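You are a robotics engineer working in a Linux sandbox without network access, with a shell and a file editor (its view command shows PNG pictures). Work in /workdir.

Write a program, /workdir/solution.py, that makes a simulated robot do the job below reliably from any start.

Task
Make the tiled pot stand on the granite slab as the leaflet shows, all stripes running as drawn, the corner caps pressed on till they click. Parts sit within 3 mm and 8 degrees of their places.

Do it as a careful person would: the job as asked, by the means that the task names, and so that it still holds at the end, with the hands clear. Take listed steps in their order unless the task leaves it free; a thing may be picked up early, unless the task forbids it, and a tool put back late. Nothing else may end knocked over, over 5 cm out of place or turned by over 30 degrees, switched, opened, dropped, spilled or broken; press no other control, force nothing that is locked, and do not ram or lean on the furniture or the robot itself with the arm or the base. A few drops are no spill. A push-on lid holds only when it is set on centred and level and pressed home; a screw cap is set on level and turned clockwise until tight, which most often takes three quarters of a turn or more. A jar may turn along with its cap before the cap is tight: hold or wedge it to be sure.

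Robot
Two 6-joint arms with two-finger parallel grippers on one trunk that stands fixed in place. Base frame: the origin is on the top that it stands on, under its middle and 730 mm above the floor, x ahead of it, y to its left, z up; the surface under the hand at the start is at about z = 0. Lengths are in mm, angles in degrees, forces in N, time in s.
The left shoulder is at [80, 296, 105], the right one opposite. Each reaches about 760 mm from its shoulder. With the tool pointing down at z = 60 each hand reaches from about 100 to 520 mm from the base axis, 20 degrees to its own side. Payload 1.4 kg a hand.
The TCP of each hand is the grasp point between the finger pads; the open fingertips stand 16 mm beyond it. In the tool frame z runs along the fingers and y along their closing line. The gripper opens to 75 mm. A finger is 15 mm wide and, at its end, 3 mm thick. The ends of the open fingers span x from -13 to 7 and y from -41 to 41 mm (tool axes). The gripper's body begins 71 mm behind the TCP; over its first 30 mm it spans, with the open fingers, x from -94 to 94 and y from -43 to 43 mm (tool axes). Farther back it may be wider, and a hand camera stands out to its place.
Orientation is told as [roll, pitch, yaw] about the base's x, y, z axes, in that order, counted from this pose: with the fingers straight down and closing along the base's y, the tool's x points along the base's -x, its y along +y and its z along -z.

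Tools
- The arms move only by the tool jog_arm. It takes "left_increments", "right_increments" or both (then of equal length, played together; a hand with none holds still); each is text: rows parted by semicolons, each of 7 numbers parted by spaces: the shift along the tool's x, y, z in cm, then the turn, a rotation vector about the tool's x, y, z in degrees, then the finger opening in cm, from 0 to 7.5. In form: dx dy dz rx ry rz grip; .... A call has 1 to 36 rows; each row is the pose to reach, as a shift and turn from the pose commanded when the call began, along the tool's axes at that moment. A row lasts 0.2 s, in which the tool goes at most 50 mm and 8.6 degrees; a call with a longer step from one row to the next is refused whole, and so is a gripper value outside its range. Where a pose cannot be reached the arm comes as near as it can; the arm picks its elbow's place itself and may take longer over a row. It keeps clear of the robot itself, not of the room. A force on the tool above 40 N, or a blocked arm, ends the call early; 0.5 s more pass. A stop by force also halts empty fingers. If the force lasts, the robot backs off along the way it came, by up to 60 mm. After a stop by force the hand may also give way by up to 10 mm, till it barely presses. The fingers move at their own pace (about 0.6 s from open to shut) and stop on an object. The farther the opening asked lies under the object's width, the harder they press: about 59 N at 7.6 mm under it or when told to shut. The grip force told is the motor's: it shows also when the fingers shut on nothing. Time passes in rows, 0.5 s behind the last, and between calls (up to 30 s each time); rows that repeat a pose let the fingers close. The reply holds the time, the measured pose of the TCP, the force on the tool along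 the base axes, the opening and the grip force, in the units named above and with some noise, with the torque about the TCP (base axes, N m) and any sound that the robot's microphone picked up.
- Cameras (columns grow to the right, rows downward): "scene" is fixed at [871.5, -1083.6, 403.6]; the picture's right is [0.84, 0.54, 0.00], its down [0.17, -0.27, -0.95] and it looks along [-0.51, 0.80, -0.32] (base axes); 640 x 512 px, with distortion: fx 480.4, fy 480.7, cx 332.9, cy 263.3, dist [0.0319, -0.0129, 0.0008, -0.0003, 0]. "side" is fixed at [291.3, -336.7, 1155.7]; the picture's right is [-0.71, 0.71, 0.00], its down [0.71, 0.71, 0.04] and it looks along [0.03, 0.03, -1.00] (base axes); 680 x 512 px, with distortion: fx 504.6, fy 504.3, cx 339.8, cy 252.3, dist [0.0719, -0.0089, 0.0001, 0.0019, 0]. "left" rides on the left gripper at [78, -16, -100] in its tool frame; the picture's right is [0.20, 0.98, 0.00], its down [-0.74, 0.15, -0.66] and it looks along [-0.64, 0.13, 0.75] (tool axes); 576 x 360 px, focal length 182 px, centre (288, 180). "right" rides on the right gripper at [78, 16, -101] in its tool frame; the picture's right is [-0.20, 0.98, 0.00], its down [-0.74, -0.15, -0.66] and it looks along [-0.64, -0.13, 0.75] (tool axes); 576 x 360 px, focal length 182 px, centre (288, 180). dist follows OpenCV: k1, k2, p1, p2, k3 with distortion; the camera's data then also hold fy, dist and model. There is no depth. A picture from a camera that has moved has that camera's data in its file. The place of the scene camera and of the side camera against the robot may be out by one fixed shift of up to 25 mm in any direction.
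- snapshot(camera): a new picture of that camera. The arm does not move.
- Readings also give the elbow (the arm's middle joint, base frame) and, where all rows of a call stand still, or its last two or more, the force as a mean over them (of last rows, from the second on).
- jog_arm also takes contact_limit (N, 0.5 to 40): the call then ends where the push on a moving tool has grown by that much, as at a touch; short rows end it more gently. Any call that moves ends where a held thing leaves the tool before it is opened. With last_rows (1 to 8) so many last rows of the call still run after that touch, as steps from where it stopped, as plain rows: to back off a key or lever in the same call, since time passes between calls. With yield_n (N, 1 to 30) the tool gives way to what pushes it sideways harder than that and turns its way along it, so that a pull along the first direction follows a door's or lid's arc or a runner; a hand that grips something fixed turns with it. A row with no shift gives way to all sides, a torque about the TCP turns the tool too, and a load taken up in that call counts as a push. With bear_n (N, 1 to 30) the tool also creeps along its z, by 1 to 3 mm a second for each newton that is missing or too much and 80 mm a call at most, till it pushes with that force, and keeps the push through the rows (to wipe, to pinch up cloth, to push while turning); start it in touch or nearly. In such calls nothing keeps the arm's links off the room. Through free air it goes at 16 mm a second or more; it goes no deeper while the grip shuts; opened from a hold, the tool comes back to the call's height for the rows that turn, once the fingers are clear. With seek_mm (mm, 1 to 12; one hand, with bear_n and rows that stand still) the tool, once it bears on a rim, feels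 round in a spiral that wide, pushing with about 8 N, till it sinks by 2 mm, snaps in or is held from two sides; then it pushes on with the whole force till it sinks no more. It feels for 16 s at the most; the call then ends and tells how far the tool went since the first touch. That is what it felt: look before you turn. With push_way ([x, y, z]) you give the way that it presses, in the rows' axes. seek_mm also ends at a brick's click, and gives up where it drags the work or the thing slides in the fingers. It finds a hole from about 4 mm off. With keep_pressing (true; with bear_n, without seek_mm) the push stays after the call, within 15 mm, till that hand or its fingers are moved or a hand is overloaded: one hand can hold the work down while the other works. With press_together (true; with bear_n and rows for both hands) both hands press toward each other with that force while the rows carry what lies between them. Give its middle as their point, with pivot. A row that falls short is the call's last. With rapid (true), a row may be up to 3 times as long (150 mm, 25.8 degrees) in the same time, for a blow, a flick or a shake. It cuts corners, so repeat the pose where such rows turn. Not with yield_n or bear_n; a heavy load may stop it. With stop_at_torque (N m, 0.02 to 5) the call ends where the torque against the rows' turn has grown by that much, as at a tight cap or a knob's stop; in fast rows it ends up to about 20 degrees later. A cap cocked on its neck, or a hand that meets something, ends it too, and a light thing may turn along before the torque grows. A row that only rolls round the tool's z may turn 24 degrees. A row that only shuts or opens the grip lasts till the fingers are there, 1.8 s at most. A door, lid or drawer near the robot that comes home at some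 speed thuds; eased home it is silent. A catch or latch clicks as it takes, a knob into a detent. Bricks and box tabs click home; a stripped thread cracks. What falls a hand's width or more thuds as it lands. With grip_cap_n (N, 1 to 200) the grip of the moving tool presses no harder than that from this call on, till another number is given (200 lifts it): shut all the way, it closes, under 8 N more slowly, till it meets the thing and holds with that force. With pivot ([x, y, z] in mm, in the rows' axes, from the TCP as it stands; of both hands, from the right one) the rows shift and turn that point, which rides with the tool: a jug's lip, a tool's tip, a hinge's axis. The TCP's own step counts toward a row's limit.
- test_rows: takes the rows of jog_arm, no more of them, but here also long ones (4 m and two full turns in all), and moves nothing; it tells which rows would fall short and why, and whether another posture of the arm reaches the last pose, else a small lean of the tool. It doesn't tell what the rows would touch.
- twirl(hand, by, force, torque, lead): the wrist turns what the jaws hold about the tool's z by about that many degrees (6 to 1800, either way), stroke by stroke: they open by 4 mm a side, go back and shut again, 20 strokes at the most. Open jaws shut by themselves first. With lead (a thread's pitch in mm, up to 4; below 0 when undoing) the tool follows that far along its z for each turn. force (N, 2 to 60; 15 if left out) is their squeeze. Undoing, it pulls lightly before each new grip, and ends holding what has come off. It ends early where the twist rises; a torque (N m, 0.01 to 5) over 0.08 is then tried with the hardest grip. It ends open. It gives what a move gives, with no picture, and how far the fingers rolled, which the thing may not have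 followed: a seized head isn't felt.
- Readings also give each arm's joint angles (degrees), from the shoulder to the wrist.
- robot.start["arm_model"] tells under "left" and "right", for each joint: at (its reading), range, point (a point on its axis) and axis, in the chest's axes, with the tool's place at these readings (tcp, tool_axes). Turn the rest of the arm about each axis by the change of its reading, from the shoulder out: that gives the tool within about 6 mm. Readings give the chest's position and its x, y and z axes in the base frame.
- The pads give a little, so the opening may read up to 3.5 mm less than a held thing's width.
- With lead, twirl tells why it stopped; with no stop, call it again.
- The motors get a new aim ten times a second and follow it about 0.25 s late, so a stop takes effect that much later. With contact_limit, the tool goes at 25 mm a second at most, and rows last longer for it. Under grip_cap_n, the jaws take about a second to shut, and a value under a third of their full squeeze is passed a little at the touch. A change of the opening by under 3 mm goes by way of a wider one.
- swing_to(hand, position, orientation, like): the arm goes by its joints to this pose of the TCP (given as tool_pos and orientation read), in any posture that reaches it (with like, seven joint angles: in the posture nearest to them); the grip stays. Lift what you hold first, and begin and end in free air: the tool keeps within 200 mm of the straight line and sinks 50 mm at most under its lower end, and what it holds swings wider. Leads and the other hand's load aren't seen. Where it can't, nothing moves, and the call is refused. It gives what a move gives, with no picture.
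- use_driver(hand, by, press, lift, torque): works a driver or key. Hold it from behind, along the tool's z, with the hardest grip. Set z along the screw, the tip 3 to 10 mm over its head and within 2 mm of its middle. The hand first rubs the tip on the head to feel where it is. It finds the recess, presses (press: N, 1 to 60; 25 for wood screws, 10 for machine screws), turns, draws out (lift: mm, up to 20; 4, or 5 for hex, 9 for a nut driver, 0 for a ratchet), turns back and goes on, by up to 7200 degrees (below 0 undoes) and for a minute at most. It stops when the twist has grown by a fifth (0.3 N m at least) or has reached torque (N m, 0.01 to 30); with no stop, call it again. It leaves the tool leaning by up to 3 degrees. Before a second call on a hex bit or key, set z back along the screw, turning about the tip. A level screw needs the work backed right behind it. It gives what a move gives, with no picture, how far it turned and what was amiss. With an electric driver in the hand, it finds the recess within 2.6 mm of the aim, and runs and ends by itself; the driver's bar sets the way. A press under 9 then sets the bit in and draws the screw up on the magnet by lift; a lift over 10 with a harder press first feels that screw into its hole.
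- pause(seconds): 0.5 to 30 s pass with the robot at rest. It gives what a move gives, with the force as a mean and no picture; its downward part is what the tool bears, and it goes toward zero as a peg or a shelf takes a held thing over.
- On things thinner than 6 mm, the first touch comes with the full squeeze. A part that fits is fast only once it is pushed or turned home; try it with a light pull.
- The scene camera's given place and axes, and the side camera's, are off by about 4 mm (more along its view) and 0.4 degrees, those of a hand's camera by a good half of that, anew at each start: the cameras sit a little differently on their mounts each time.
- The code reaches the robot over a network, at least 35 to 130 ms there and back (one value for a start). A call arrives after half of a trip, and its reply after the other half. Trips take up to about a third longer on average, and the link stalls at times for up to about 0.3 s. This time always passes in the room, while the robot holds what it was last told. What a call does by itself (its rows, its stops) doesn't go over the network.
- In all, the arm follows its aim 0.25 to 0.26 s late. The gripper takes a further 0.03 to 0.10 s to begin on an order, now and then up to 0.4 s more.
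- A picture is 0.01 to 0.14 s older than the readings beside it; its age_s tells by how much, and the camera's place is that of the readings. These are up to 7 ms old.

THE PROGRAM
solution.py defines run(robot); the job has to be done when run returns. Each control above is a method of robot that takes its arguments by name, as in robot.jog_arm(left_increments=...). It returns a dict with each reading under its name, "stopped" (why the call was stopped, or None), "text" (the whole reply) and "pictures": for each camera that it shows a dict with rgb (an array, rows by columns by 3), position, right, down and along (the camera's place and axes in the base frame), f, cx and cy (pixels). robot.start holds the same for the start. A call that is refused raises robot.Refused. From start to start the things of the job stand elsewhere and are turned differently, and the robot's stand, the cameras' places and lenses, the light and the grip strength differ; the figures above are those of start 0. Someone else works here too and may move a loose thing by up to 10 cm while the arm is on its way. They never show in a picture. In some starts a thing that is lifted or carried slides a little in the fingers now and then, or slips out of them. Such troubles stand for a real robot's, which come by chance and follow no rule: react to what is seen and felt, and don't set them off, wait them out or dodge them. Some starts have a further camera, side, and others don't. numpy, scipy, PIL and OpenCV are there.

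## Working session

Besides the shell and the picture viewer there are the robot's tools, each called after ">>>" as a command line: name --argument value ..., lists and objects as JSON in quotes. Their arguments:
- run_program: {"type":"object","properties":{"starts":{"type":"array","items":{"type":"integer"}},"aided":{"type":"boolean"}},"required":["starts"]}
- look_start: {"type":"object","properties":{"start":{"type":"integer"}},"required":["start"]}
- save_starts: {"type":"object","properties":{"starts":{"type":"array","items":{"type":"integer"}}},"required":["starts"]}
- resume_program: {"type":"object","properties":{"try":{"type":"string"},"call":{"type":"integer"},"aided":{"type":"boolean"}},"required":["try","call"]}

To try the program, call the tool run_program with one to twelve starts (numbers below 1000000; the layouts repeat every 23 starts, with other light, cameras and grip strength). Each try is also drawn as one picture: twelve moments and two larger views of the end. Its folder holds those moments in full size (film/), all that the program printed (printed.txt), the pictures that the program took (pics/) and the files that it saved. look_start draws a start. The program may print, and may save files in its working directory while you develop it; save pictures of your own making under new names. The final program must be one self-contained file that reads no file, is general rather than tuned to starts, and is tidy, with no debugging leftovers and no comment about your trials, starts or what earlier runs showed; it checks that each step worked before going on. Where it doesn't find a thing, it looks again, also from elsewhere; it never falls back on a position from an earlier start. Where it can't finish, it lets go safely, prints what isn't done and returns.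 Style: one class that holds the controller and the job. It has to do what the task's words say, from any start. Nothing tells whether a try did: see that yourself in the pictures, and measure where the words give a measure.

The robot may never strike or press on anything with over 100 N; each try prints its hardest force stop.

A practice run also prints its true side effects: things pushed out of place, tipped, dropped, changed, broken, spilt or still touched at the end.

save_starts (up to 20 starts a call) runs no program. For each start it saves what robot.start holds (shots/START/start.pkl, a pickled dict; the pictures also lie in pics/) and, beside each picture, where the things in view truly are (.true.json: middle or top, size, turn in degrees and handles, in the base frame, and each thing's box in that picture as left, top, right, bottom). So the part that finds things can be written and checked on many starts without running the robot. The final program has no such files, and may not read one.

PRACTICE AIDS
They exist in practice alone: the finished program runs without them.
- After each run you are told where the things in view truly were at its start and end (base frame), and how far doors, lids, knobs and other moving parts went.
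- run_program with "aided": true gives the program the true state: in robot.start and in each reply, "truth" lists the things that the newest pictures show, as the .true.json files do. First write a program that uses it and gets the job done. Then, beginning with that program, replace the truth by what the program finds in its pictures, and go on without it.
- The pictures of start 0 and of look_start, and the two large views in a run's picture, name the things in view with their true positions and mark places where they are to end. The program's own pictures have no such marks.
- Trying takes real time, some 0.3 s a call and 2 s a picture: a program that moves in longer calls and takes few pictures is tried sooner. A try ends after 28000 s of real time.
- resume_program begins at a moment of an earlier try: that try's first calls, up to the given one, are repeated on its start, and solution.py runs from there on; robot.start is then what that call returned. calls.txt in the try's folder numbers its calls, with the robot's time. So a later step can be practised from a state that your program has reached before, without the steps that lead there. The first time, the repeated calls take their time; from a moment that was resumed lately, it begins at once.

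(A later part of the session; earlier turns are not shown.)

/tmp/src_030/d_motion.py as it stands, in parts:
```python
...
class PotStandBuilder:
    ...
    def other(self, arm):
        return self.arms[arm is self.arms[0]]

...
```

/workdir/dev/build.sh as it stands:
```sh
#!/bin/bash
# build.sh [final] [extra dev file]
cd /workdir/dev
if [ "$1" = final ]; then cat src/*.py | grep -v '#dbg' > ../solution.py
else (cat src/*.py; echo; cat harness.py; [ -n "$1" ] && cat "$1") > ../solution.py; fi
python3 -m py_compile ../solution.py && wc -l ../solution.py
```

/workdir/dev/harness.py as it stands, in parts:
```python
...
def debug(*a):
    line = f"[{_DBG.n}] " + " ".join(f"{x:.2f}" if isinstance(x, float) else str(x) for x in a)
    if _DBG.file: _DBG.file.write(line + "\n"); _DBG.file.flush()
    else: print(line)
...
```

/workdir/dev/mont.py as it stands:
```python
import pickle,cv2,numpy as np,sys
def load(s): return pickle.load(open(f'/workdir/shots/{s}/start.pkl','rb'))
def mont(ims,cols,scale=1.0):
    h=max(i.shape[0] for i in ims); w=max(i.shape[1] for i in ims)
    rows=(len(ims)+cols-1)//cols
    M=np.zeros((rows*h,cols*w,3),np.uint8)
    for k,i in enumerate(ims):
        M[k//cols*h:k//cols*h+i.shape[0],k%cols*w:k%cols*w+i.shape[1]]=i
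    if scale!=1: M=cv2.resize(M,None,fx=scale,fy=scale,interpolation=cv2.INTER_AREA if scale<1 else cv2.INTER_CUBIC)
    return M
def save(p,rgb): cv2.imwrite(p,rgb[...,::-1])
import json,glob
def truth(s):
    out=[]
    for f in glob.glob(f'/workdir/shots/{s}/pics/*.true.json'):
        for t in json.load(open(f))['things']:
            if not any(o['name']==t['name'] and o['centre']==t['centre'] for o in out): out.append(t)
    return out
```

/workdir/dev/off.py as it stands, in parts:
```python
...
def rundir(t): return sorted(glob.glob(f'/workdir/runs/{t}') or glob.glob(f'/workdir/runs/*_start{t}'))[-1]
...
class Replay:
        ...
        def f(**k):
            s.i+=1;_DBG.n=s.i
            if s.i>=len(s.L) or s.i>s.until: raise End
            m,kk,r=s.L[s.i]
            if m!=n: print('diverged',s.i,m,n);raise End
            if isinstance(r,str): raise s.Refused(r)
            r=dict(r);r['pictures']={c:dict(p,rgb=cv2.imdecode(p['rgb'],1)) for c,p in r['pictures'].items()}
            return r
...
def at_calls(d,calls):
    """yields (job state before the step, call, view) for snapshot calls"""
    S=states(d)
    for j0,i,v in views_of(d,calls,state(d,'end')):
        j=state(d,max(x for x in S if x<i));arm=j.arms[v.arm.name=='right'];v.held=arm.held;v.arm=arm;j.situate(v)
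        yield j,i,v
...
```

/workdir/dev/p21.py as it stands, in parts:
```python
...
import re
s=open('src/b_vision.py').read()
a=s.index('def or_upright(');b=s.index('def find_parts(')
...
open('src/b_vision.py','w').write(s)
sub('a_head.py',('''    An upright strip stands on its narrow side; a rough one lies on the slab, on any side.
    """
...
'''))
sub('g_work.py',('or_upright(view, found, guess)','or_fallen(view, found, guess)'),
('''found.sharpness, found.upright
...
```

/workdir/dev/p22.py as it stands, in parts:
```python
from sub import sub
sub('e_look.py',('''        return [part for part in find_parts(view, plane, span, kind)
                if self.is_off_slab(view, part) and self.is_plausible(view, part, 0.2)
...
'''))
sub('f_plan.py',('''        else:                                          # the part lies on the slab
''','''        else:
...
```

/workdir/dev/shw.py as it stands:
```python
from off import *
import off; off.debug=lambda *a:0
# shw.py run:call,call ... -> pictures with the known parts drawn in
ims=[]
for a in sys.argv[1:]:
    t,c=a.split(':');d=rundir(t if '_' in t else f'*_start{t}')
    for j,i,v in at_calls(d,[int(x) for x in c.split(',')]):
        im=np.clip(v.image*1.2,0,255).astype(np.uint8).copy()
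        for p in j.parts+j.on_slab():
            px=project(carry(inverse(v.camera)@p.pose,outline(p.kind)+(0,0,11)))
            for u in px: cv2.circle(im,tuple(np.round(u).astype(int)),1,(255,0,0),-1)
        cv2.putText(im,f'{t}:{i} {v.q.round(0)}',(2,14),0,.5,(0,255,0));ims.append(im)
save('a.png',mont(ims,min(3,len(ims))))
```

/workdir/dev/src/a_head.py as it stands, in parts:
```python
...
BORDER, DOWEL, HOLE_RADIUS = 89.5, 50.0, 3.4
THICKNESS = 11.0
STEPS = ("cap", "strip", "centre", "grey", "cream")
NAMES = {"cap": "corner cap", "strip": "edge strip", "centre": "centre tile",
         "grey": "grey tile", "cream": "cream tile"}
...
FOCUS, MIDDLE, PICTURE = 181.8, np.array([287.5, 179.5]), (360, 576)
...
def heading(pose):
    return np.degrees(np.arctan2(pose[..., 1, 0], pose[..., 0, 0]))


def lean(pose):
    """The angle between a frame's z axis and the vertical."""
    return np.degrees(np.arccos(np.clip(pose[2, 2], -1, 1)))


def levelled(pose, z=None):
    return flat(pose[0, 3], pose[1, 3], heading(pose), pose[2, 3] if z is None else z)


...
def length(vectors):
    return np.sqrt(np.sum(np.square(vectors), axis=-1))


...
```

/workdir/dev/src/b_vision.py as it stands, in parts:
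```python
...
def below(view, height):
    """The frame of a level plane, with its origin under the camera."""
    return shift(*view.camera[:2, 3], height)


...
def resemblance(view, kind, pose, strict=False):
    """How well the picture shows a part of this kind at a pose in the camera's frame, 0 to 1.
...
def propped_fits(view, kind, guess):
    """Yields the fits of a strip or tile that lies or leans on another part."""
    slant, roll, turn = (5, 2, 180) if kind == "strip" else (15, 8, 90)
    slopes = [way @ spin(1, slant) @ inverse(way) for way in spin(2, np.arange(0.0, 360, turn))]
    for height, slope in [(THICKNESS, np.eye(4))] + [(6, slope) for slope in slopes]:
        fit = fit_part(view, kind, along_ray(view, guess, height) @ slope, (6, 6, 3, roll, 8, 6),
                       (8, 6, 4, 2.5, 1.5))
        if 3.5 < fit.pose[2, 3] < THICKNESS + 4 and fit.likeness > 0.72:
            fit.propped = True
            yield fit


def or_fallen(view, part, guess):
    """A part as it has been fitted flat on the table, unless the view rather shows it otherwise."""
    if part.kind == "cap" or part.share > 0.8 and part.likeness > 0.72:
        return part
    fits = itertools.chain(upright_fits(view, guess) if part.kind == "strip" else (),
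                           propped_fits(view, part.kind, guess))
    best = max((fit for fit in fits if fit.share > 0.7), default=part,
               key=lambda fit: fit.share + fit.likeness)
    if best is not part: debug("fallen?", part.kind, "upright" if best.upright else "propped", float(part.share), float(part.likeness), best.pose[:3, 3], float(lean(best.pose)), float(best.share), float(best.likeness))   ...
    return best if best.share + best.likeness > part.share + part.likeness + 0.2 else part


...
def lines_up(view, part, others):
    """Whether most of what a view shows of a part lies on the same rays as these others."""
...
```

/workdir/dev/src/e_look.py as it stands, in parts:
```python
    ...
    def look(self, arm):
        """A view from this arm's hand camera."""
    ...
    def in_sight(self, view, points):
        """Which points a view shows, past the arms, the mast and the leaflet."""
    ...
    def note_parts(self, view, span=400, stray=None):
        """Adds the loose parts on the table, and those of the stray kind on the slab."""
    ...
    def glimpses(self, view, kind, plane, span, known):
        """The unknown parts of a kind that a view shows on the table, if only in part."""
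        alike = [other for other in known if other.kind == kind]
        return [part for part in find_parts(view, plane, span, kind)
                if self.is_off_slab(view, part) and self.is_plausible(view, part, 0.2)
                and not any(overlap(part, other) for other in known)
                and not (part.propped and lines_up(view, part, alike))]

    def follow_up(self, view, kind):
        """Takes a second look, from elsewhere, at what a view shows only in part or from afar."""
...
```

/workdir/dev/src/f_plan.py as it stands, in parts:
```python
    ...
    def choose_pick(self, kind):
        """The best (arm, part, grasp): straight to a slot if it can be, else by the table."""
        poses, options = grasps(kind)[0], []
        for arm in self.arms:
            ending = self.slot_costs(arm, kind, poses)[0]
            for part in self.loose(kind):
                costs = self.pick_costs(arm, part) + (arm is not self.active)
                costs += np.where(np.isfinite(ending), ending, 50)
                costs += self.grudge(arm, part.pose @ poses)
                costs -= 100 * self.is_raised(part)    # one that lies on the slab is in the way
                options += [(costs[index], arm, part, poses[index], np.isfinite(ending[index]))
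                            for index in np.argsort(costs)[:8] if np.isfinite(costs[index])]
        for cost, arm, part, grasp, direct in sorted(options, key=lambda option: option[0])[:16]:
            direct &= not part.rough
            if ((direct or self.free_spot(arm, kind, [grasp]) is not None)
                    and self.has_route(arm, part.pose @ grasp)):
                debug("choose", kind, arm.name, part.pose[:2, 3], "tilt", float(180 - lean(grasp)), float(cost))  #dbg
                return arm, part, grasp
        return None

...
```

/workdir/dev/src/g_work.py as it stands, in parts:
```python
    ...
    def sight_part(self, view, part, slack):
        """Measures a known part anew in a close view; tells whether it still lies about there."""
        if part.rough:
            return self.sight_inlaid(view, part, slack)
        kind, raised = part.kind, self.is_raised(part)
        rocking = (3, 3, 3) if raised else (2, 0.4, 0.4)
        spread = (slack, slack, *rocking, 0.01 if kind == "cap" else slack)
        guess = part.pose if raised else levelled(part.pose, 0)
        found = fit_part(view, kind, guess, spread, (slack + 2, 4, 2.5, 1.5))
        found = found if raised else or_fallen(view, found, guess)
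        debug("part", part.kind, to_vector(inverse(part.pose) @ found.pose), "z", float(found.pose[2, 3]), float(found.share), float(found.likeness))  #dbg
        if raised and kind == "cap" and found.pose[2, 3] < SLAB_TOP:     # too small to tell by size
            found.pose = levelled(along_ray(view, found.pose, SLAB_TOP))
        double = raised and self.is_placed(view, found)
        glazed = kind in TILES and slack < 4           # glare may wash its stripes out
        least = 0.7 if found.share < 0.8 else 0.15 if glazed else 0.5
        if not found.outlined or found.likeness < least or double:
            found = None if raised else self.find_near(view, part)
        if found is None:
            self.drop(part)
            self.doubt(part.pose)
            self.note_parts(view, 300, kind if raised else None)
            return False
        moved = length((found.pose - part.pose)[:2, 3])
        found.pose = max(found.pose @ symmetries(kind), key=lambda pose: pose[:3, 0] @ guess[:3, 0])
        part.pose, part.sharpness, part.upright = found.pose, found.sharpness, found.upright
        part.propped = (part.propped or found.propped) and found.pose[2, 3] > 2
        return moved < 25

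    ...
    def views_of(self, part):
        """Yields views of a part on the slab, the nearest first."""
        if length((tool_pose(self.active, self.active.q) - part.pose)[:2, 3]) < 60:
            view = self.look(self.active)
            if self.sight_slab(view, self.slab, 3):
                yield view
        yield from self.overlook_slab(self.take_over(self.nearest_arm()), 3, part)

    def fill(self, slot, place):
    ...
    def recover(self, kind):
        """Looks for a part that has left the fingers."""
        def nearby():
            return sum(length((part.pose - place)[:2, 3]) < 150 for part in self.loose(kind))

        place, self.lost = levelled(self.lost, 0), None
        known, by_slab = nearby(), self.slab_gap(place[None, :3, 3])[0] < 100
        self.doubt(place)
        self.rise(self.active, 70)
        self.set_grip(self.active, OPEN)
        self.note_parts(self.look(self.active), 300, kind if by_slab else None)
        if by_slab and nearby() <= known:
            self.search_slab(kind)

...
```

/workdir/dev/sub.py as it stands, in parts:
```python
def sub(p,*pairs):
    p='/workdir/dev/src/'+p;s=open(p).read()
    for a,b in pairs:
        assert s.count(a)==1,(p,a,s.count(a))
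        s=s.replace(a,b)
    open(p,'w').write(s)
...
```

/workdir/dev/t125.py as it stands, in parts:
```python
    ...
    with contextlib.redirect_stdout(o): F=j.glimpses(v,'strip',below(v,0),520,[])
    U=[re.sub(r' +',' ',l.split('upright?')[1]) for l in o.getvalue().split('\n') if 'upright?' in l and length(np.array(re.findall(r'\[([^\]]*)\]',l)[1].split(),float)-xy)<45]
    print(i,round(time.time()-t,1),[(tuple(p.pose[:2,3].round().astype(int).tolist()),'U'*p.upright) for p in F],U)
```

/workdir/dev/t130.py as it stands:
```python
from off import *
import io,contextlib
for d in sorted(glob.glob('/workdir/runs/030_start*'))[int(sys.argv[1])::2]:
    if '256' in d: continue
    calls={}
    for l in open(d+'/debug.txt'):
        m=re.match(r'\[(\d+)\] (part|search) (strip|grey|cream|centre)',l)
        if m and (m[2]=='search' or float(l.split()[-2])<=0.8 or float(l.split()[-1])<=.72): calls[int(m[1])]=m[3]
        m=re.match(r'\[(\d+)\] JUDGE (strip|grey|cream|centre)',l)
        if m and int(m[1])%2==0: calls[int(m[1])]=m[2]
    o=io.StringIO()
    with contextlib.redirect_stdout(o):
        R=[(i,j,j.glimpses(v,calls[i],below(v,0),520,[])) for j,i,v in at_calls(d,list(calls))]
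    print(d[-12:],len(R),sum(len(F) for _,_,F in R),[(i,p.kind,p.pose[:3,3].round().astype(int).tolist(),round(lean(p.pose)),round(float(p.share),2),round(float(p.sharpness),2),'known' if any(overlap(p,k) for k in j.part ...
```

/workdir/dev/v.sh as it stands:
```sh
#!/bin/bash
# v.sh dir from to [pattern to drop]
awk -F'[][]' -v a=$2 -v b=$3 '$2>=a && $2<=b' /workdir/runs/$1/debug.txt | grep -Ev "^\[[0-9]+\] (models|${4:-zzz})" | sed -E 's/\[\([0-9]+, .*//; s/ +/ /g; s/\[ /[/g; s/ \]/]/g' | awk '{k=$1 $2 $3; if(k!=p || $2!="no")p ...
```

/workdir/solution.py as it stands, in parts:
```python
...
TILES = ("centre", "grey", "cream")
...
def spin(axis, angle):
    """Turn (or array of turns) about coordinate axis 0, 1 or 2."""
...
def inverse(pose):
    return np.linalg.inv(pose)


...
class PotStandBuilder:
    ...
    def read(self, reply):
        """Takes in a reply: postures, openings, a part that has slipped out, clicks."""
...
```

```bash
cd /workdir/dev && for s in 25 26 27 30 33 36 38 24; do echo "== $s"; grep -E "INJECT|choose|search|shove|closed|no room|\] near" ../runs/031_start$s/debug.txt | tr -s ' ' | sed -E 's/search slab [a-z]+ [0-9]+/ss/; s/search [a-z]+ (left|right).*/s/; s/choose ([a-z]+) (left|right) \[ ?(-?[0-9]+)[^ ]* +(-?[0-9]+)[^]]*\] tilt [0-9.]+ (-?[0-9]+).*/C \1 \3,\4 (\5)/; s/INJECT ([a-z]+ on [a-z]+) \[ ?(-?[0-9]+)[^ ]* +(-?[0-9]+).*/\nINJ \1 \2,\3/; s/near \[\(.*/near+/; s/^\[[0-9]+\] //' | tr '\n' ';' | sed 's/;;/\n/g'; echo; done
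```

```text
== 25
C strip 155,-150 (3);closed 17.00
INJ strip on strip 341,-266;C strip 455,-396 (3);closed 17.20;C centre 467,-47 (4);closed 47.10
INJ centre on cap 320,-358;s;s;C centre 315,-367 (5);closed 47.30;C grey 253,392 (4);closed 46.90
INJ grey on grey 299,188;C grey 336,115 (3);closed 47.00;C grey 292,189 (4);near+;near+;closed 47.10;C grey 278,196 (3);closed 46.80;C cream 420,135 (3);closed 47.10;C cream 362,120 (3);closed 47.10;C cream 343,88 (3);closed 46.90;
== 26
C strip 387,-364 (4);C strip 396,-393 (-96);closed 17.20
INJ strip on cream 312,-71;C strip 533,-332 (4);C strip 316,-76 (4);closed 16.70;C centre 375,163 (6);closed 46.60
INJ centre on cream 328,-274;C centre 335,-273 (-95);closed 47.20;C grey 263,-73 (3);closed 47.20
INJ grey on grey 188,0;C grey 151,-12 (3);C grey 150,-10 (3);C grey 269,57 (3);closed 46.80;C grey 151,-10 (4);C grey 151,-11 (4);closed 46.80
INJ grey on cream 315,-232;C grey 311,-227 (-95);C grey 314,-232 (-96);closed 46.80;C cream 349,-48 (3);closed 46.80
INJ cream on cream 136,-180;C cream 292,-250 (2);closed 47.10;
== 27
C strip 295,-333 (3);closed 17.30
INJ strip on strip 316,-234;C strip 327,-251 (2);closed 3.90;C strip 327,-252 (2);near+;closed 16.80;C strip 239,-360 (2);closed 17.10;C centre 304,135 (4);closed 46.70
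INJ centre on cap 466,-169;C centre 458,-179 (-96);closed 46.80;C grey 215,204 (3);closed 46.80
INJ grey on grey 315,255;C grey 331,271 (3);closed 47.00;C grey 335,358 (3);closed 46.70
INJ grey on cream 426,146;C grey 297,234 (3);closed 47.30;C cream 153,318 (3);closed 47.00
INJ cream on cream 438,171;C cream 80,78 (4);closed 46.90;
== 30
C strip 257,-258 (3);closed 17.30
INJ strip on cap 323,-315;C strip 375,-313 (3);near+;C strip 330,-291 (3);closed 16.70;C centre 198,350 (4);closed 46.90
INJ centre on cream 148,127;C centre 143,133 (3);closed 46.80;C grey 253,180 (2);closed 47.00
INJ grey on grey 420,151;C grey 368,17 (-95);C grey 358,249 (3);closed 46.90;C grey 421,161 (4);near [];C grey 406,130 (3);C grey 405,126 (3);C grey 405,125 (4);shove grey left [405.34 125.6 ] [25.78 27.92 0. ] 0.00 [-35.71 13. 2.5 ];C grey 417,150 (-96);closed 40.00;C grey 407,151 (-95);C grey 435,186 (3);closed 46.70
INJ grey on grey 386,133;C grey 380,130 (4);closed 40.50;C grey 382,132 (-96);C grey 378,132 (-96);closed 47.00;C cream 227,266 (2);closed 47.00
INJ cream on grey 403,147;C cream 524,385 (3);near [];C cream 471,22 (4);closed 47.00;
== 33
C strip 389,-136 (3);closed 16.80
INJ strip on grey 165,61;C strip 167,37 (4);closed 17.20;s;s;C centre 410,507 (3);closed 46.80
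INJ centre on grey 264,258;near [];s;s;s;s;s;s;s;s;s;s;s;s;s;s;ss;ss;near+;ss;C centre 270,272 (3);near+;C centre 267,352 (3);closed 46.90;C grey 267,235 (3);closed 47.40
INJ grey on grey 189,226;C grey 141,92 (3);closed 46.90;C grey 547,283 (5);closed 46.50
INJ grey on cream 204,331;C grey 198,334 (3);near+;closed 47.10;C cream 199,420 (2);closed 47.10
INJ cream on grey 188,269;C cream 363,290 (3);closed 46.80;
== 36
C strip 440,-304 (4);closed 16.90
INJ strip on cream 164,-134;C strip 165,-173 (-97);closed 17.10;C strip 303,-329 (2);closed 17.10;C strip 253,-150 (-96);closed 17.30;C strip 300,-329 (2);closed 16.90;C centre 314,173 (4);closed 47.10
INJ centre on cream 381,8;C centre 367,4 (-96);closed 47.10;C grey 138,-28 (3);closed 47.00
INJ grey on cream 201,-155;C grey 209,-158 (-95);closed 47.20;C grey 229,104 (3);closed 46.90
INJ grey on cream 396,-11;C grey 371,-11 (-96);closed 47.20;C cream 183,-133 (2);closed 46.90
INJ cream on cap 183,-233;C cream 176,-218 (3);closed 47.10;
== 38
C strip 224,-369 (3);closed 16.90
INJ strip on strip 283,-144;ss;ss;ss;ss;ss;C strip 281,-149 (-96);closed 17.00;C strip 239,-329 (2);closed 16.90;C centre 152,51 (3);closed 47.10
INJ centre on strip 285,-146;C centre 288,-147 (4);near+;closed 47.10;C grey 289,186 (4);closed 46.70
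INJ grey on cream 397,243;C grey 317,437 (3);closed 46.80;C grey 395,243 (3);near+;closed 47.10
INJ grey on cap 140,-93;C grey 150,426 (4);closed 47.10;C cream 279,263 (2);closed 46.90
INJ cream on grey 157,-98;C cream 179,-109 (-96);closed 46.50;
== 24
C strip 257,28 (3);closed 17.00
INJ strip on grey 246,280;C strip 200,-38 (3);closed 17.20;C centre 367,536 (3);closed 46.80
INJ centre on grey 265,325;C centre 249,344 (2);closed 47.10;C grey 264,285 (2);closed 47.00
INJ grey on cap 304,330;C grey 294,326 (2);near+;closed 47.00;C grey 409,443 (3);closed 47.00
INJ grey on cream 499,264;C grey 497,265 (-95);closed 47.10;C cream 607,404 (5);closed 46.80
INJ cream on grey 590,208;C cream 509,300 (3);closed 46.90;
```

```bash
cd /workdir/dev && cat > t131.py <<'E'
from off import *
import io,contextlib
cases=[(25,'grey',(207,130),130),(25,'strip',(378,-293),0),(27,'grey',(459,167),155),(27,'cream',(472,206),213),(30,'cream',(415,142),240),(33,'cream',(182,276),237),(38,'grey',(143,-110),138),(24,'cream',(591,205),185),(24,'strip',(229,276),0)]
for s,kind,xy,a in cases[int(sys.argv[1])::2]:
    d=rundir(f'031_start{s}')
    inj=[int(l[1:l.index(']')]) for l in open(d+'/debug.txt') if 'INJECT '+kind in l and length(np.array(re.findall(r'\[([^\]]*)\]',l)[1].split(),float)-xy)<60][0]
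    R=[]
    with contextlib.redirect_stdout(io.StringIO()):
      for j,i,v in at_calls(d,range(inj,400)):
        P=np.array([[*xy,17.]])+np.array([(a,b,0) for a in (-20,20) for b in (-20,20)]);sh=FOCUS/length(P.mean(0)-v.camera[:3,3])
        if not j.in_sight(v,P).all() or sh<0.4 or len(R)>11: continue
        F=[p for p in j.glimpses(v,kind,below(v,0),520,[p for p in j.parts if length(p.pose[:2,3]-xy)>9 or p.kind!=kind]) if length(p.pose[:2,3]-xy)<30]
        R.append(f"{i}:{sh:.1f}"+''.join(f" z{p.pose[2,3]:.0f}{'P'*p.propped}" for p in F))
    print(s,kind,' | '.join(R),flush=True)
E
(timeout 300 python3 t131.py 0 > o0.txt 2>&1 &); timeout 300 python3 t131.py 1 > o1.txt 2>&1; sleep 8; cat o0.txt o1.txt
```

```text
Traceback (most recent call last):
  File "/workdir/dev/t131.py", line 6, in <module>
    inj=[int(l[1:l.index(']')]) for l in open(d+'/debug.txt') if 'INJECT '+kind in l and length(np.array(re.findall(r'\[([^\]]*)\]',l)[1].split(),float)-xy)<60][0]
        ~~~~~~~~~~~~~~~~~~~~~~~~~~~~~~~~~~~~~~~~~~~~~~~~~~~~~~~~~~~~~~~~~~~~~~~~~~~~~~~~~~~~~~~~~~~~~~~~~~~~~~~~~~~~~~~~~~~~~~~~~~~~~~~~~~~~~~~~~~~~~~~~~~~~~~~~^^^
IndexError: list index out of range
25 strip 70:0.9 | 72:0.9 | 74:1.0 | 76:1.0 | 114:1.0 | 116:1.1 | 118:1.1 | 177:0.6 | 187:0.6
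27 cream 225:0.9
33 cream 248:1.0 z10
24 cream 207:1.1 z10P
```

```bash
cd /workdir/dev && ./v.sh 031_start33 100 172 'descend|held|\] slab|hole|JUDGE|stopped' | cut -c1-130 | grep -v "search centre" | head -30; ./v.sh 031_start30 160 232 'descend|held|\] slab|hole|JUDGE|stopped|MISS' | cut -c1-130 | head -64
```

```text
[100] part centre [0.31 -0.26 -0.08 0.08 0.02 0.08] z -1.39 0.97 0.93
[100] pick miss [-0.43 -0.98 -0.17] [0.5 0.4 0.2]
[101] closed 46.80
[103] INJECT centre on grey [264.15 258.73] 24.57
[104] LOST centre 39.80 [252. 269.1 67.4]
[109] fallen? centre propped 0.70 0.69 [266.31 272.84 10.33] 17.49 1.00 0.97
[111] near []
[111] glimpse centre [266.31 272.84] None
[155] slab [2.07 2.23 -0.14 -0.02 -0.08 0.46] 541 0.95 
[155] search slab centre 14
[157] slab [-1.79 -1.8 0.44 -0.08 0.06 -0.48] 497 0.95 
[157] search slab centre 14
[159] slab [-0.05 1.57 0.29 -0.04 -0.01 0.28] 486 0.95 
[159] fallen? centre propped 0.64 0.58 [268.68 272.43 5.24] 20.36 0.83 0.85
[161] near [(array([270.48, 272.91]), False, 0.8642857142857143)]
[161] glimpse centre [268.68 272.43] [270.48 272.91]
[161] search slab centre 15
[161] choose centre left [270.48 272.91] tilt 12.00 3.93
[163] part centre [1.14 -6.72 -4.94 0.02 -0.02 0.81] z 1.37 0.20 0.24
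[163] near [(array([267.37, 352.31]), False, 0.9210526315789473)]
[163] choose centre left [267.37 352.31] tilt 12.00 3.12
[165] part centre [-0.61 -0.22 0.32 -0.23 0.13 0.17] z -0.08 0.99 0.97
[167] part centre [-0.59 -0.59 -0.19 0.26 -0.24 -0.38] z -0.26 0.94 0.95
[167] pick miss [-0.89 0.59 -0.88] [0.8 0.7 0.1]
[168] closed 46.90
[171] slab [-0.3 -2.14 -0.03 -0.14 -0.04 -0.32] 368 0.93 
[171] MISS centre 6 [2.62 -0.13 32.84 -0.09 0.27 -0.21] [-1.1 1. -1.5]
[161] part grey [-3.46 -0.01 0.11 -0.3 -0.04 -0.11] z -0.76 0.83 0.78
[163] part grey [-0.35 -0.26 -1.07 0.08 -0. -0.03] z -1.83 0.85 0.79
[163] pick miss [1.38 0.86 13.86] [-0.7 -1.2 8.]
[165] part grey [-0.21 0.43 -0.15 0.2 0.03 0.17] z -1.98 0.86 0.80
[165] pick miss [2.34 1.43 12.83] [-0.5 -0.7 10.2]
[167] part grey [-0.13 -0.1 -0.3 -0.18 0.15 0.07] z -2.28 0.83 0.81
[167] pick miss [0.18 1.34 13.3] [-0.4 0.7 9.4]
[169] part grey [-0.13 -0.1 0.25 0.06 -0.04 0.06] z -2.03 0.85 0.83
[169] pick miss [1.53 0.24 13.36] [-0.4 -0.3 11.8]
[169] choose grey left [405.3 126.09] tilt 0.00 3.61
[172] part grey [2.33 0.93 1.18 -0.04 -0.14 0.34] z -0.86 0.90 0.82
[174] part grey [-1.95 -1.59 -0.83 -0.11 0.05 -0.29] z -1.69 0.83 0.85
[174] pick miss [0.97 2.2 12.36] [2.3 -2.2 10.]
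[176] part grey [-0.45 0.58 -0.24 0.1 -0.03 0.11] z -1.93 0.87 0.86
[176] pick miss [2.19 -0.05 12.79] [0.4 -0.3 9.9]
[178] part grey [-0.19 0.01 0.07 0.06 0.07 0.25] z -1.86 0.88 0.86
[178] pick miss [1.26 1.39 11.88] [1.1 -0.6 10.8]
[180] part grey [-0.18 -0.14 -0.42 -0.12 0.05 -0.2] z -2.28 0.87 0.87
[180] pick miss [0.26 -0.16 13.21] [2.2 -2.4 11.4]
[180] choose grey left [405.34 125.6] tilt 22.00 4.20
[180] shove grey left [405.34 125.6] [25.78 27.92 0.] 0.00 [-35.71 13. 2.5]
[183] part grey [4.1 0.71 2.41 0.2 -0.19 0.62] z 0.12 0.82 0.85
[185] pressed [-2.6 0.1 -0.1] [-21.52 27.66 0.67] [24.77 24.78 -0.67] [25.78 27.92 0.]
[189] fallen? grey propped 0.49 0.66 [417.06 150.59 3.95] 2.93 0.85 0.82
[189] part grey [-1.82 7.38 3.95 2.65 -1.27 11.45] z 3.95 0.85 0.82
[189] choose grey left [417.06 150.59] tilt 12.00 -96.09
[192] part grey [1.62 -1.31 -0.07 -1.01 0.27 -0.03] z 3.86 0.81 0.81
[194] part grey [-0.69 7.31 4.1 3.07 -1.44 1.5] z 8.13 0.71 0.76
[194] pick miss [7.24 -0.5 3.31] [0.3 -0.3 4.9]
[196] part grey [-1.28 4.19 3.61 1.76 1.96 -1.76] z 11.99 0.78 0.76
[196] pick miss [1.77 0.5 -1.14] [1.3 0.4 5.8]
[197] closed 40.00
[198] choose grey left [407.33 151.7] tilt 0.00 -95.94
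[202] part grey [-3.61 7.67 12.69 15.68 5.18 0.85] z 25.41 0.42 0.14
[202] choose grey left [435.29 186.8] tilt 0.00 3.74
[205] fallen? grey propped 0.69 0.87 [431.41 179.31 7.64] 17.89 0.97 0.96
[205] part grey [2.54 8.13 16.6 17.58 0.98 -0.79] z 7.64 0.97 0.96
[207] part grey [0.73 1.48 -2.48 -0.36 -1.08 0.52] z 5.72 0.99 0.96
[207] pick miss [1.87 1.59 2.46] [-0.1 -0.4 -0.1]
[209] part grey [0.14 0.07 -0.06 -0.04 0.02 -0.03] z 5.69 1.00 0.96
[209] pick miss [-0.42 -1.71 -1.03] [0.3 -0.9 0.1]
[210] closed 46.70
[212] INJECT grey on grey [386.51 133.02] 34.97
[213] LOST grey 40.10 [391.6 118.5 65.5]
[216] fallen? grey propped 0.76 0.81 [415.54 139.44 6.53] 6.98 0.80 0.79
[216] fallen? grey propped 0.71 0.83 [381.57 130.99 9.16] 10.91 0.99 0.87
[216] choose grey left [380. 130.62] tilt 0.00 4.01
[218] fallen? grey propped 0.55 0.54 [380.52 133.42 5.64] 7.27 0.76 0.86
[218] part grey [1.56 -2.35 -2.95 -5.89 -3.31 1.82] z 5.64 0.76 0.86
[220] part grey [-2.22 -0.31 0.7 -2.55 14.79 -3.44] z 6.24 0.98 0.95
[220] pick miss [0.06 -0.06 0.36] [-0.2 0.6 1.3]
[221] closed 40.50
[222] choose grey left [382.35 132.09] tilt 0.00 -96.00
[225] part grey [3.04 -0.8 0.45 -11.9 -3.12 3.08] z 6.22 0.64 0.52
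[225] fallen? grey propped 0.78 0.93 [378.37 132.81 9.43] 14.21 0.97 0.94
[225] choose grey left [378.37 132.81] tilt 12.00 -96.19
[227] part grey [2.18 -2.84 -1.97 0.65 -0.39 0.47] z 7.45 0.96 0.96
[229] part grey [-0.48 1.71 -1.11 -0.1 -0.15 -0.23] z 6.26 0.97 0.95
[229] pick miss [-0.45 1.41 0.39] [0. 0.1 0.]
[230] closed 47.00
```

```bash
cd /workdir/dev && python3 shw.py 031_start33:107,109,111 031_start30:154,157,161,189,218,220 031_start25:70,114,177 2>&1 | tail -2;  ./v.sh 031_start30 150 160 'descend|held|\] slab|hole|JUDGE|stopped|MISS' | cut -c1-130
```

```text
[150] slab [-1.4 -0.09 -0.88 0.11 0.05 -0.14] 341 0.94 
[152] slab [-0.07 -1.2 0.2 -0.05 0.03 0.08] 322 0.96 
[154] slab [-0.57 0.13 -0.31 -0.01 0.09 -0.02] 308 0.95 
[155] opened 56.10 [-0.42 0.99 0.42]
[157] slab [1.09 0.48 0.35 0.05 -0.03 0.07] 413 0.90 
[157] choose grey left [421.52 161.38] tilt 12.00 4.26
[159] part grey [-0.58 0.57 -3.31 -0.1 -0.05 1.29] z 5.37 0.62 0.52
[159] fallen? grey propped 0.59 0.60 [420.86 157.43 9.45] 16.76 1.00 0.96
[159] near []
[159] choose grey left [406.93 130.03] tilt 12.00 3.59
```

View /workdir/dev/a.png

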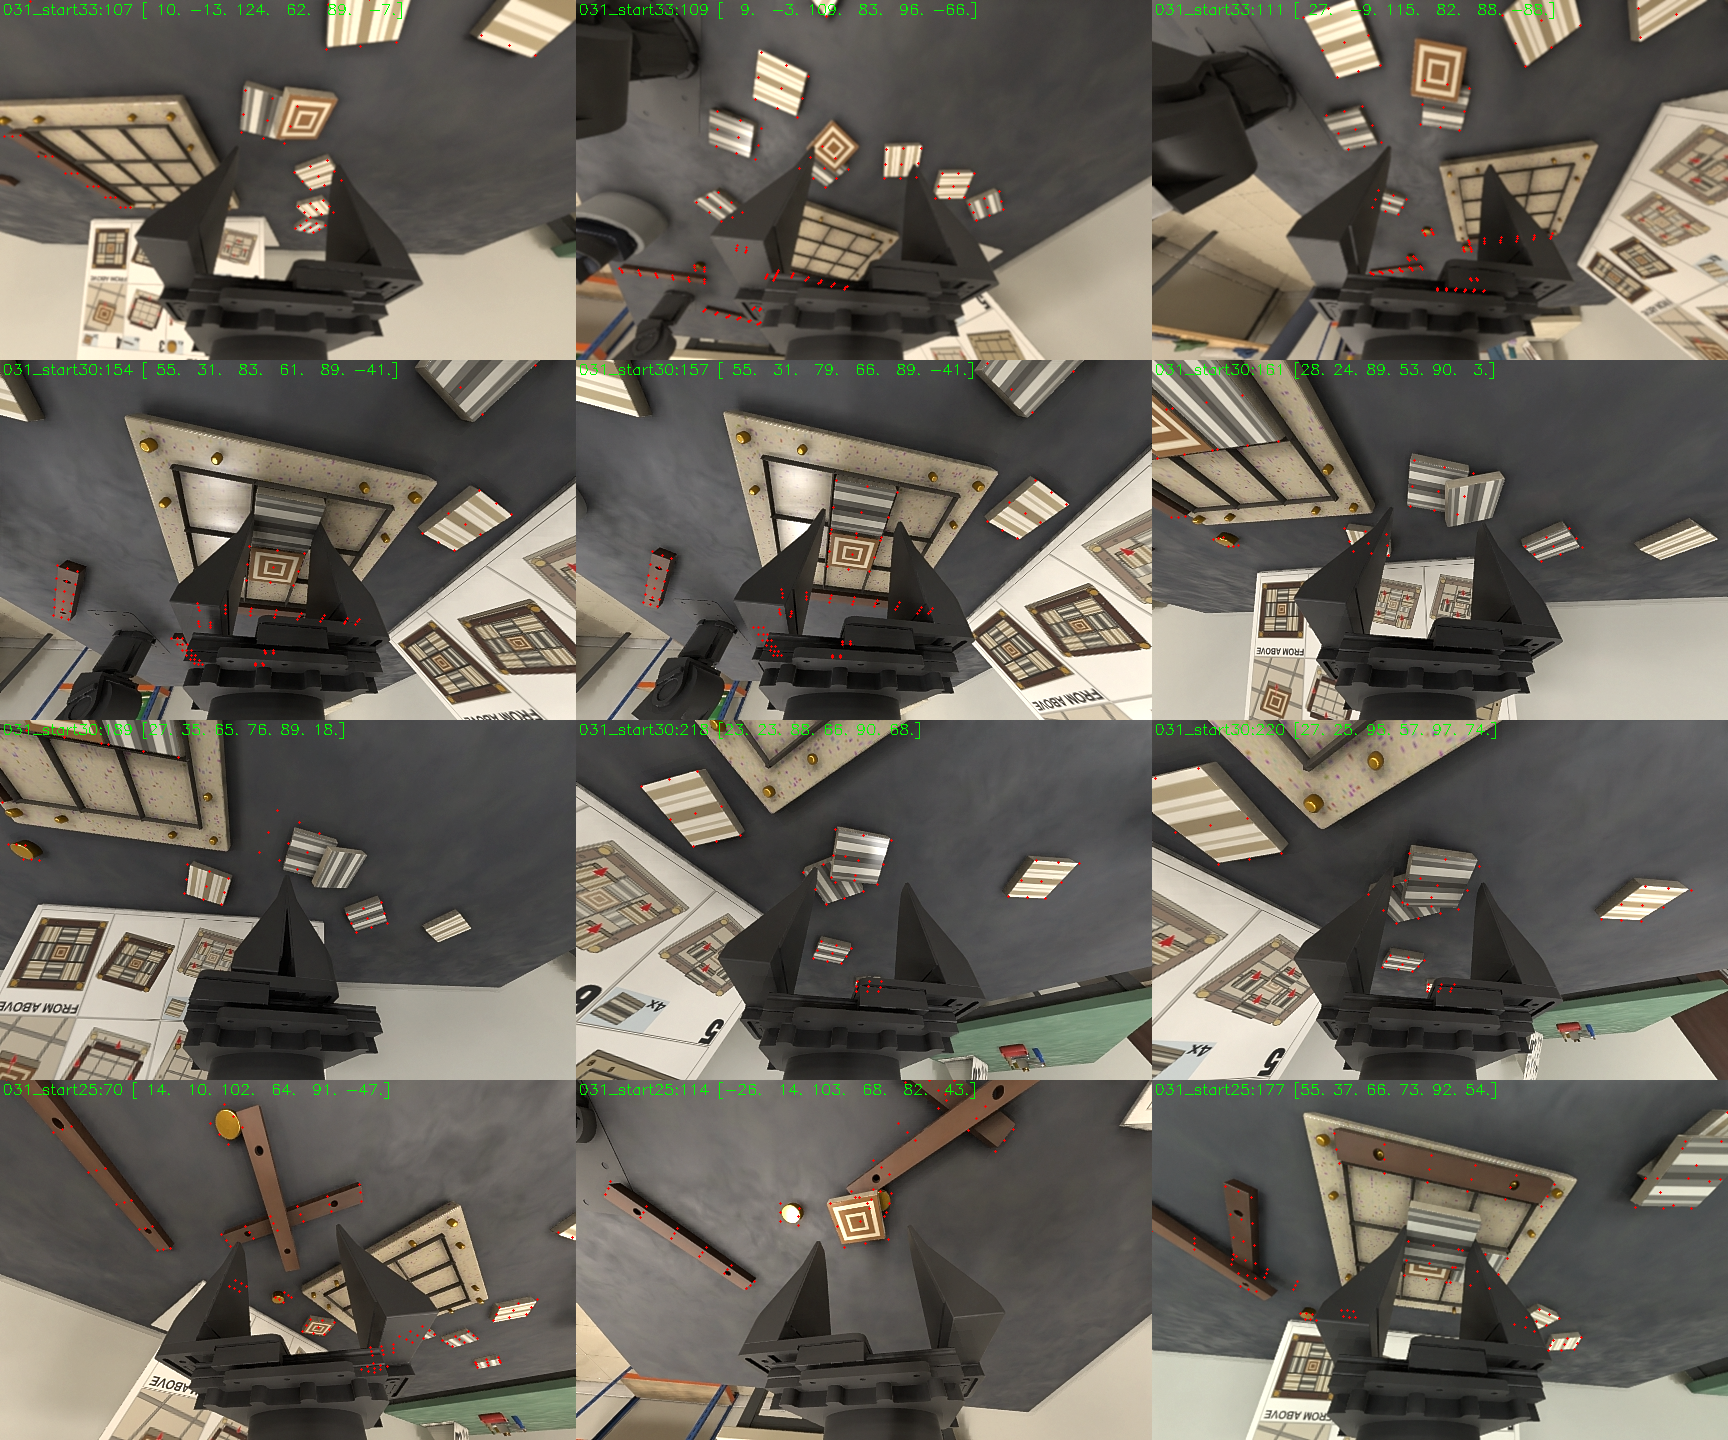

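```bash
cd /workdir/dev && cat > t132.py <<'E'
from off import *
import io,contextlib,off
cases=[('031_start33','centre',(268,272),[107,109,111]),('031_start30','grey',(421,157),[159,161]),('031_start25','strip',(372,-296),[70,114,177]),('031_start27','cream',(465,206),[225])]
_o=or_fallen
def F(f): return '%s l%d %.2f %.2f'%(f.pose[:3,3].round().astype(int).tolist(),lean(f.pose),f.share,f.likeness)
def spy(view,part,guess):
    r=_o(view,part,guess)
    if length(guess[:2,3]-xy)<40:
        print('   ',part.kind,guess[:2,3].round(),int(heading(guess)),'flat',F(part),'->',F(r),file=sys.stderr)
        print('        from fit',[F(f) for f in propped_fits(view,part.kind,levelled(part.pose))],file=sys.stderr)
    return r
off.or_fallen=spy
for d,kind,xy,calls in cases:
  with contextlib.redirect_stdout(io.StringIO()):
    for j,i,v in at_calls(rundir(d),calls):
        print(d,i,file=sys.stderr)
        j.glimpses(v,kind,below(v,0),520,[])
E
python3 t132.py
```

```text
031_start33 107
    centre [275. 272.] 80 flat [273, 273, 0] l0 0.53 0.55 -> [268, 270, 7] l20 1.00 0.97
        from fit ['[268, 270, 8] l20 0.99 0.97', '[268, 270, 7] l19 0.95 0.97', '[268, 270, 7] l20 1.00 0.97', '[268, 270, 7] l20 0.99 0.97', '[268, 270, 7] l20 0.99 0.97']
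031_start33 109
    centre [270. 272.] 70 flat [269, 273, 3] l0 0.70 0.69 -> [266, 273, 10] l17 1.00 0.97
        from fit ['[266, 273, 10] l17 0.99 0.97', '[271, 270, 9] l31 0.97 0.95', '[266, 269, 9] l33 0.92 0.93', '[270, 268, 9] l39 0.87 0.92', '[270, 267, 8] l40 0.93 0.91']
031_start33 111
    centre [270. 270.] 70 flat [270, 272, 6] l0 0.86 0.96 -> [270, 272, 6] l0 0.86 0.96
        from fit ['[269, 269, 8] l19 1.00 0.98', '[269, 269, 9] l20 1.00 0.98', '[268, 272, 8] l14 0.94 0.96', '[269, 271, 7] l8 0.94 0.97', '[271, 270, 8] l13 0.92 0.96']
031_start30 159
    grey [422. 153.] 170 flat [421, 157, 5] l0 0.42 0.64 -> [421, 157, 9] l16 1.00 0.96
        from fit ['[421, 157, 9] l16 1.00 0.96', '[421, 157, 9] l17 0.99 0.96']
031_start30 161
    grey [425. 160.] 170 flat [428, 160, -4] l0 0.74 0.91 -> [421, 157, 8] l16 1.00 0.97
        from fit ['[413, 157, 14] l21 0.89 0.90', '[417, 157, 9] l17 0.85 0.91', '[422, 157, 6] l14 0.80 0.94', '[421, 157, 8] l16 1.00 0.97', '[420, 157, 7] l16 0.80 0.93']
    grey [405. 125.] 59 flat [406, 127, -1] l0 0.82 0.78 -> [406, 127, -1] l0 0.82 0.78
        from fit []
031_start25 70
    strip [ 361. -263.] 59 flat [351, -277, 9] l0 0.66 0.88 -> [351, -277, 13] l9 0.99 1.00
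        from fit ['[352, -276, 9] l10 0.91 1.00', '[352, -277, 10] l9 0.99 1.00']
031_start25 114
    strip [ 362. -297.] 40 flat [363, -293, 10] l0 0.78 0.96 -> [363, -293, 10] l0 0.78 0.96
        from fit ['[363, -293, 10] l6 0.93 0.96', '[363, -294, 10] l7 0.92 0.97', '[363, -294, 9] l7 0.93 0.97']
031_start25 177
    strip [ 396. -294.] 28 flat [371, -307, 1] l0 0.87 1.00 -> [371, -307, 1] l0 0.87 1.00
        from fit ['[356, -294, 10] l5 0.99 1.00', '[362, -299, 7] l6 0.97 1.00', '[362, -299, 6] l6 0.97 1.00']
    strip [ 382. -301.] 28 flat [371, -307, 1] l0 0.87 1.00 -> [371, -307, 1] l0 0.87 1.00
        from fit ['[356, -294, 10] l5 0.99 1.00', '[362, -299, 7] l6 0.97 1.00', '[362, -299, 6] l6 0.97 1.00']
031_start27 225
```

```bash
cd /workdir/dev && cat ../runs/0{25,30}_start*/debug.txt | grep -E "\] part (strip|grey|cream|centre)" | awk '{n[$3]++; if ($(NF-2)>3.5) h[$3]++} END{for(k in n) print k,n[k],h[k]+0}'; cat > p23.py <<'E'
from sub import sub
sub('b_vision.py',('''    if part.kind == "cap" or part.share > 0.8 and part.likeness > 0.72:
        return part
''','''    low = part.pose[2, 3] < PROPPED
    if part.kind == "cap" or low and part.share > 0.8 and part.likeness > 0.72:
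        return part
'''),
('propped_fits(view, part.kind, guess))','propped_fits(view, part.kind, levelled(part.pose)))'),
('''part.likeness + 0.2 else part''','''part.likeness + 0.2 * low else part'''),
('if 3.5 < fit.pose[2, 3]','if PROPPED < fit.pose[2, 3]'))
sub('a_head.py',('''THICKNESS = 11.0
''','''THICKNESS = 11.0
PROPPED = 3.5                                   # least height of a part that leans on another
'''))
sub('g_work.py',('and found.pose[2, 3] > 2\n','and found.pose[2, 3] > PROPPED - 1\n'),
('''        self.note_parts(self.look(self.active), 300, kind if by_slab else None)
''','''        view = self.look(self.active)
        self.note_parts(view, 300, kind if by_slab else None)
        if nearby() <= known:
            self.follow_up(view, kind)
'''))
sub('e_look.py',('''        alike = [other for other in known if other.kind == kind]
''','''        strips = [other for other in known if other.kind == kind == "strip"]
'''),('lines_up(view, part, alike))]','lines_up(view, part, strips))]'))
E
PYTHONPATH=. python3 p23.py; python3 t132.py 2>&1 | grep -v "from fit"; (timeout 400 python3 t130.py 0 > o0.txt 2>&1 &); timeout 400 python3 t130.py 1 > o1.txt 2>&1; sleep 5; cat o0.txt o1.txt
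```

```text
strip 299 2
grey 286 0
cream 265 2
centre 70 0
031_start33 107
    centre [275. 272.] 80 flat [273, 273, 0] l0 0.53 0.55 -> [268, 270, 7] l20 1.00 0.97
031_start33 109
    centre [270. 272.] 70 flat [269, 273, 3] l0 0.70 0.69 -> [266, 273, 10] l17 0.99 0.97
031_start33 111
    centre [270. 270.] 70 flat [270, 272, 6] l0 0.86 0.96 -> [269, 269, 8] l19 1.00 0.98
031_start30 159
    grey [422. 153.] 170 flat [421, 157, 5] l0 0.42 0.64 -> [421, 157, 9] l16 1.00 0.96
031_start30 161
    grey [425. 160.] 170 flat [428, 160, -4] l0 0.74 0.91 -> [421, 157, 8] l16 1.00 0.97
    grey [405. 125.] 59 flat [406, 127, -1] l0 0.82 0.78 -> [406, 127, -1] l0 0.82 0.78
031_start25 70
    strip [ 361. -263.] 59 flat [351, -277, 9] l0 0.66 0.88 -> [352, -277, 10] l9 0.99 1.00
031_start25 114
    strip [ 362. -297.] 40 flat [363, -293, 10] l0 0.78 0.96 -> [363, -294, 9] l7 0.93 0.97
031_start25 177
    strip [ 396. -294.] 28 flat [371, -307, 1] l0 0.87 1.00 -> [371, -307, 1] l0 0.87 1.00
    strip [ 382. -301.] 28 flat [371, -307, 1] l0 0.87 1.00 -> [371, -307, 1] l0 0.87 1.00
031_start27 225
030_start254 12 6 []
030_start258 19 16 [(202, 'strip', [560, -511, 11], 8, 0.79, 0.36, 'NEW'), (204, 'strip', [777, -343, 11], 3, 0.81, 0.33, 'NEW')]
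030_start260 16 10 []
030_start264 17 9 []
030_start268 14 8 [(161, 'strip', [440, -319, 13], 7, 0.97, 0.73, 'NEW'), (161, 'strip', [289, -145, 4], 2, 1.0, 1.23, 'known')]
030_start255 12 5 [(196, 'strip', [523, -353, 7], 2, 0.93, 0.78, 'NEW')]
030_start257 10 2 []
030_start259 9 4 []
030_start263 31 5 []
030_start266 15 13 [(151, 'strip', [218, -518, 7], 3, 1.0, 0.59, 'NEW'), (200, 'strip', [458, -485, 9], 3, 0.95, 0.35, 'NEW')]
030_start269 19 6 []
```

```bash
cd /workdir/dev && cat > p24.py <<'E'
from sub import sub
sub('b_vision.py',('''THICKNESS + 4 and fit.likeness > 0.72:''','''THICKNESS + 4 and fit.likeness > 0.72 and fit.sharpness > 0.5:'''))
E
PYTHONPATH=. python3 p24.py; ./build.sh final; cd ..; awk 'length>100{print FILENAME": "FNR}' solution.py; grep -n -i -E "debug|keep\(|_DBG|_tb|pickle|open\(|trial|start [0-9]|truth|TODO" solution.py; python3 -m pyflakes solution.py 2>&1 | head; python3 - <<'E'
import ast,re
s=open('/workdir/solution.py').read();t=ast.parse(s)
names=[n.name for n in ast.walk(t) if isinstance(n,(ast.FunctionDef,ast.ClassDef))]
for n in t.body:
    if isinstance(n,ast.Assign): names+=[x.id for tg in n.targets for x in ast.walk(tg) if isinstance(x,ast.Name)]
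used=[x.id for x in ast.walk(t) if isinstance(x,ast.Name) and isinstance(x.ctx,ast.Load)]+[x.attr for x in ast.walk(t) if isinstance(x,ast.Attribute) and isinstance(x.ctx,ast.Load)]
print('unused',[n for n in names if n not in used])
st={x.attr for x in ast.walk(t) if isinstance(x,ast.Attribute) and isinstance(x.ctx,ast.Store)}
print('attrs never read',st-set(used))
for f in ast.walk(t):
    if isinstance(f,ast.FunctionDef):
        L={x.id for x in ast.walk(f) if isinstance(x,ast.Name) and isinstance(x.ctx,ast.Load)}
        S={x.id for x in ast.walk(f) if isinstance(x,ast.Name) and isinstance(x.ctx,ast.Store)}|{a.arg for a in f.args.args}
        if S-L-{'_','self'}: print(f.name,S-L-{'_','self'})
print([n.name for n in t.body if isinstance(n,ast.ClassDef)])
E
grep -n "print(" solution.py; cp -r dev/src /tmp/src_032
```

```text
2524 ../solution.py
1007:                trials = [(kind, guess @ spin(2, turn)) for kind in TILES[1:] for turn in (0, 90)]
1008:                kind, guess = max(trials, key=lambda trial: resemblance(
1009:                    view, trial[0], inverse(view.camera) @ trial[1], strict=not only))
python3.13: No module named pyflakes
unused ['run', '__init__']
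attrs never read set()
choose_pick {'cost'}
['PotStandBuilder']
2496:            print("Stopped:", error)
2500:                print(f"Not done: {missing} x {NAMES[kind]} not in place")
2502:            print("Not done: a corner cap was not heard to click")
```

```bash
cd /workdir/dev && cat > p25.py <<'E'
from sub import sub
sub('b_vision.py',('''                trials = [(kind, guess @ spin(2, turn)) for kind in TILES[1:] for turn in (0, 90)]
                kind, guess = max(trials, key=lambda trial: resemblance(
                    view, trial[0], inverse(view.camera) @ trial[1], strict=not only))
''','''                rivals = [(kind, guess @ spin(2, turn)) for kind in TILES[1:] for turn in (0, 90)]
                kind, guess = max(rivals, key=lambda rival: resemblance(
                    view, rival[0], inverse(view.camera) @ rival[1], strict=not only))
'''))
sub('f_plan.py',('for cost, arm, part, grasp, direct in sorted','for _, arm, part, grasp, direct in sorted'),('lean(grasp)), float(cost))','lean(grasp)), float(_))'))
E
PYTHONPATH=. python3 p25.py; ./build.sh final; cp ../solution.py /tmp/final_032.py; rm -rf /tmp/src_032; cp -r src /tmp/src_032; ls ../runs | sed 's/.*start//' | sort -n | uniq | tail -14 | tr '\n' ' '; df -h /workdir | tail -1
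```

```text
2524 ../solution.py
250 251 254 255 256 257 258 259 260 263 264 266 268 269 /dev/vda        252G   12G   70G  15% /
```

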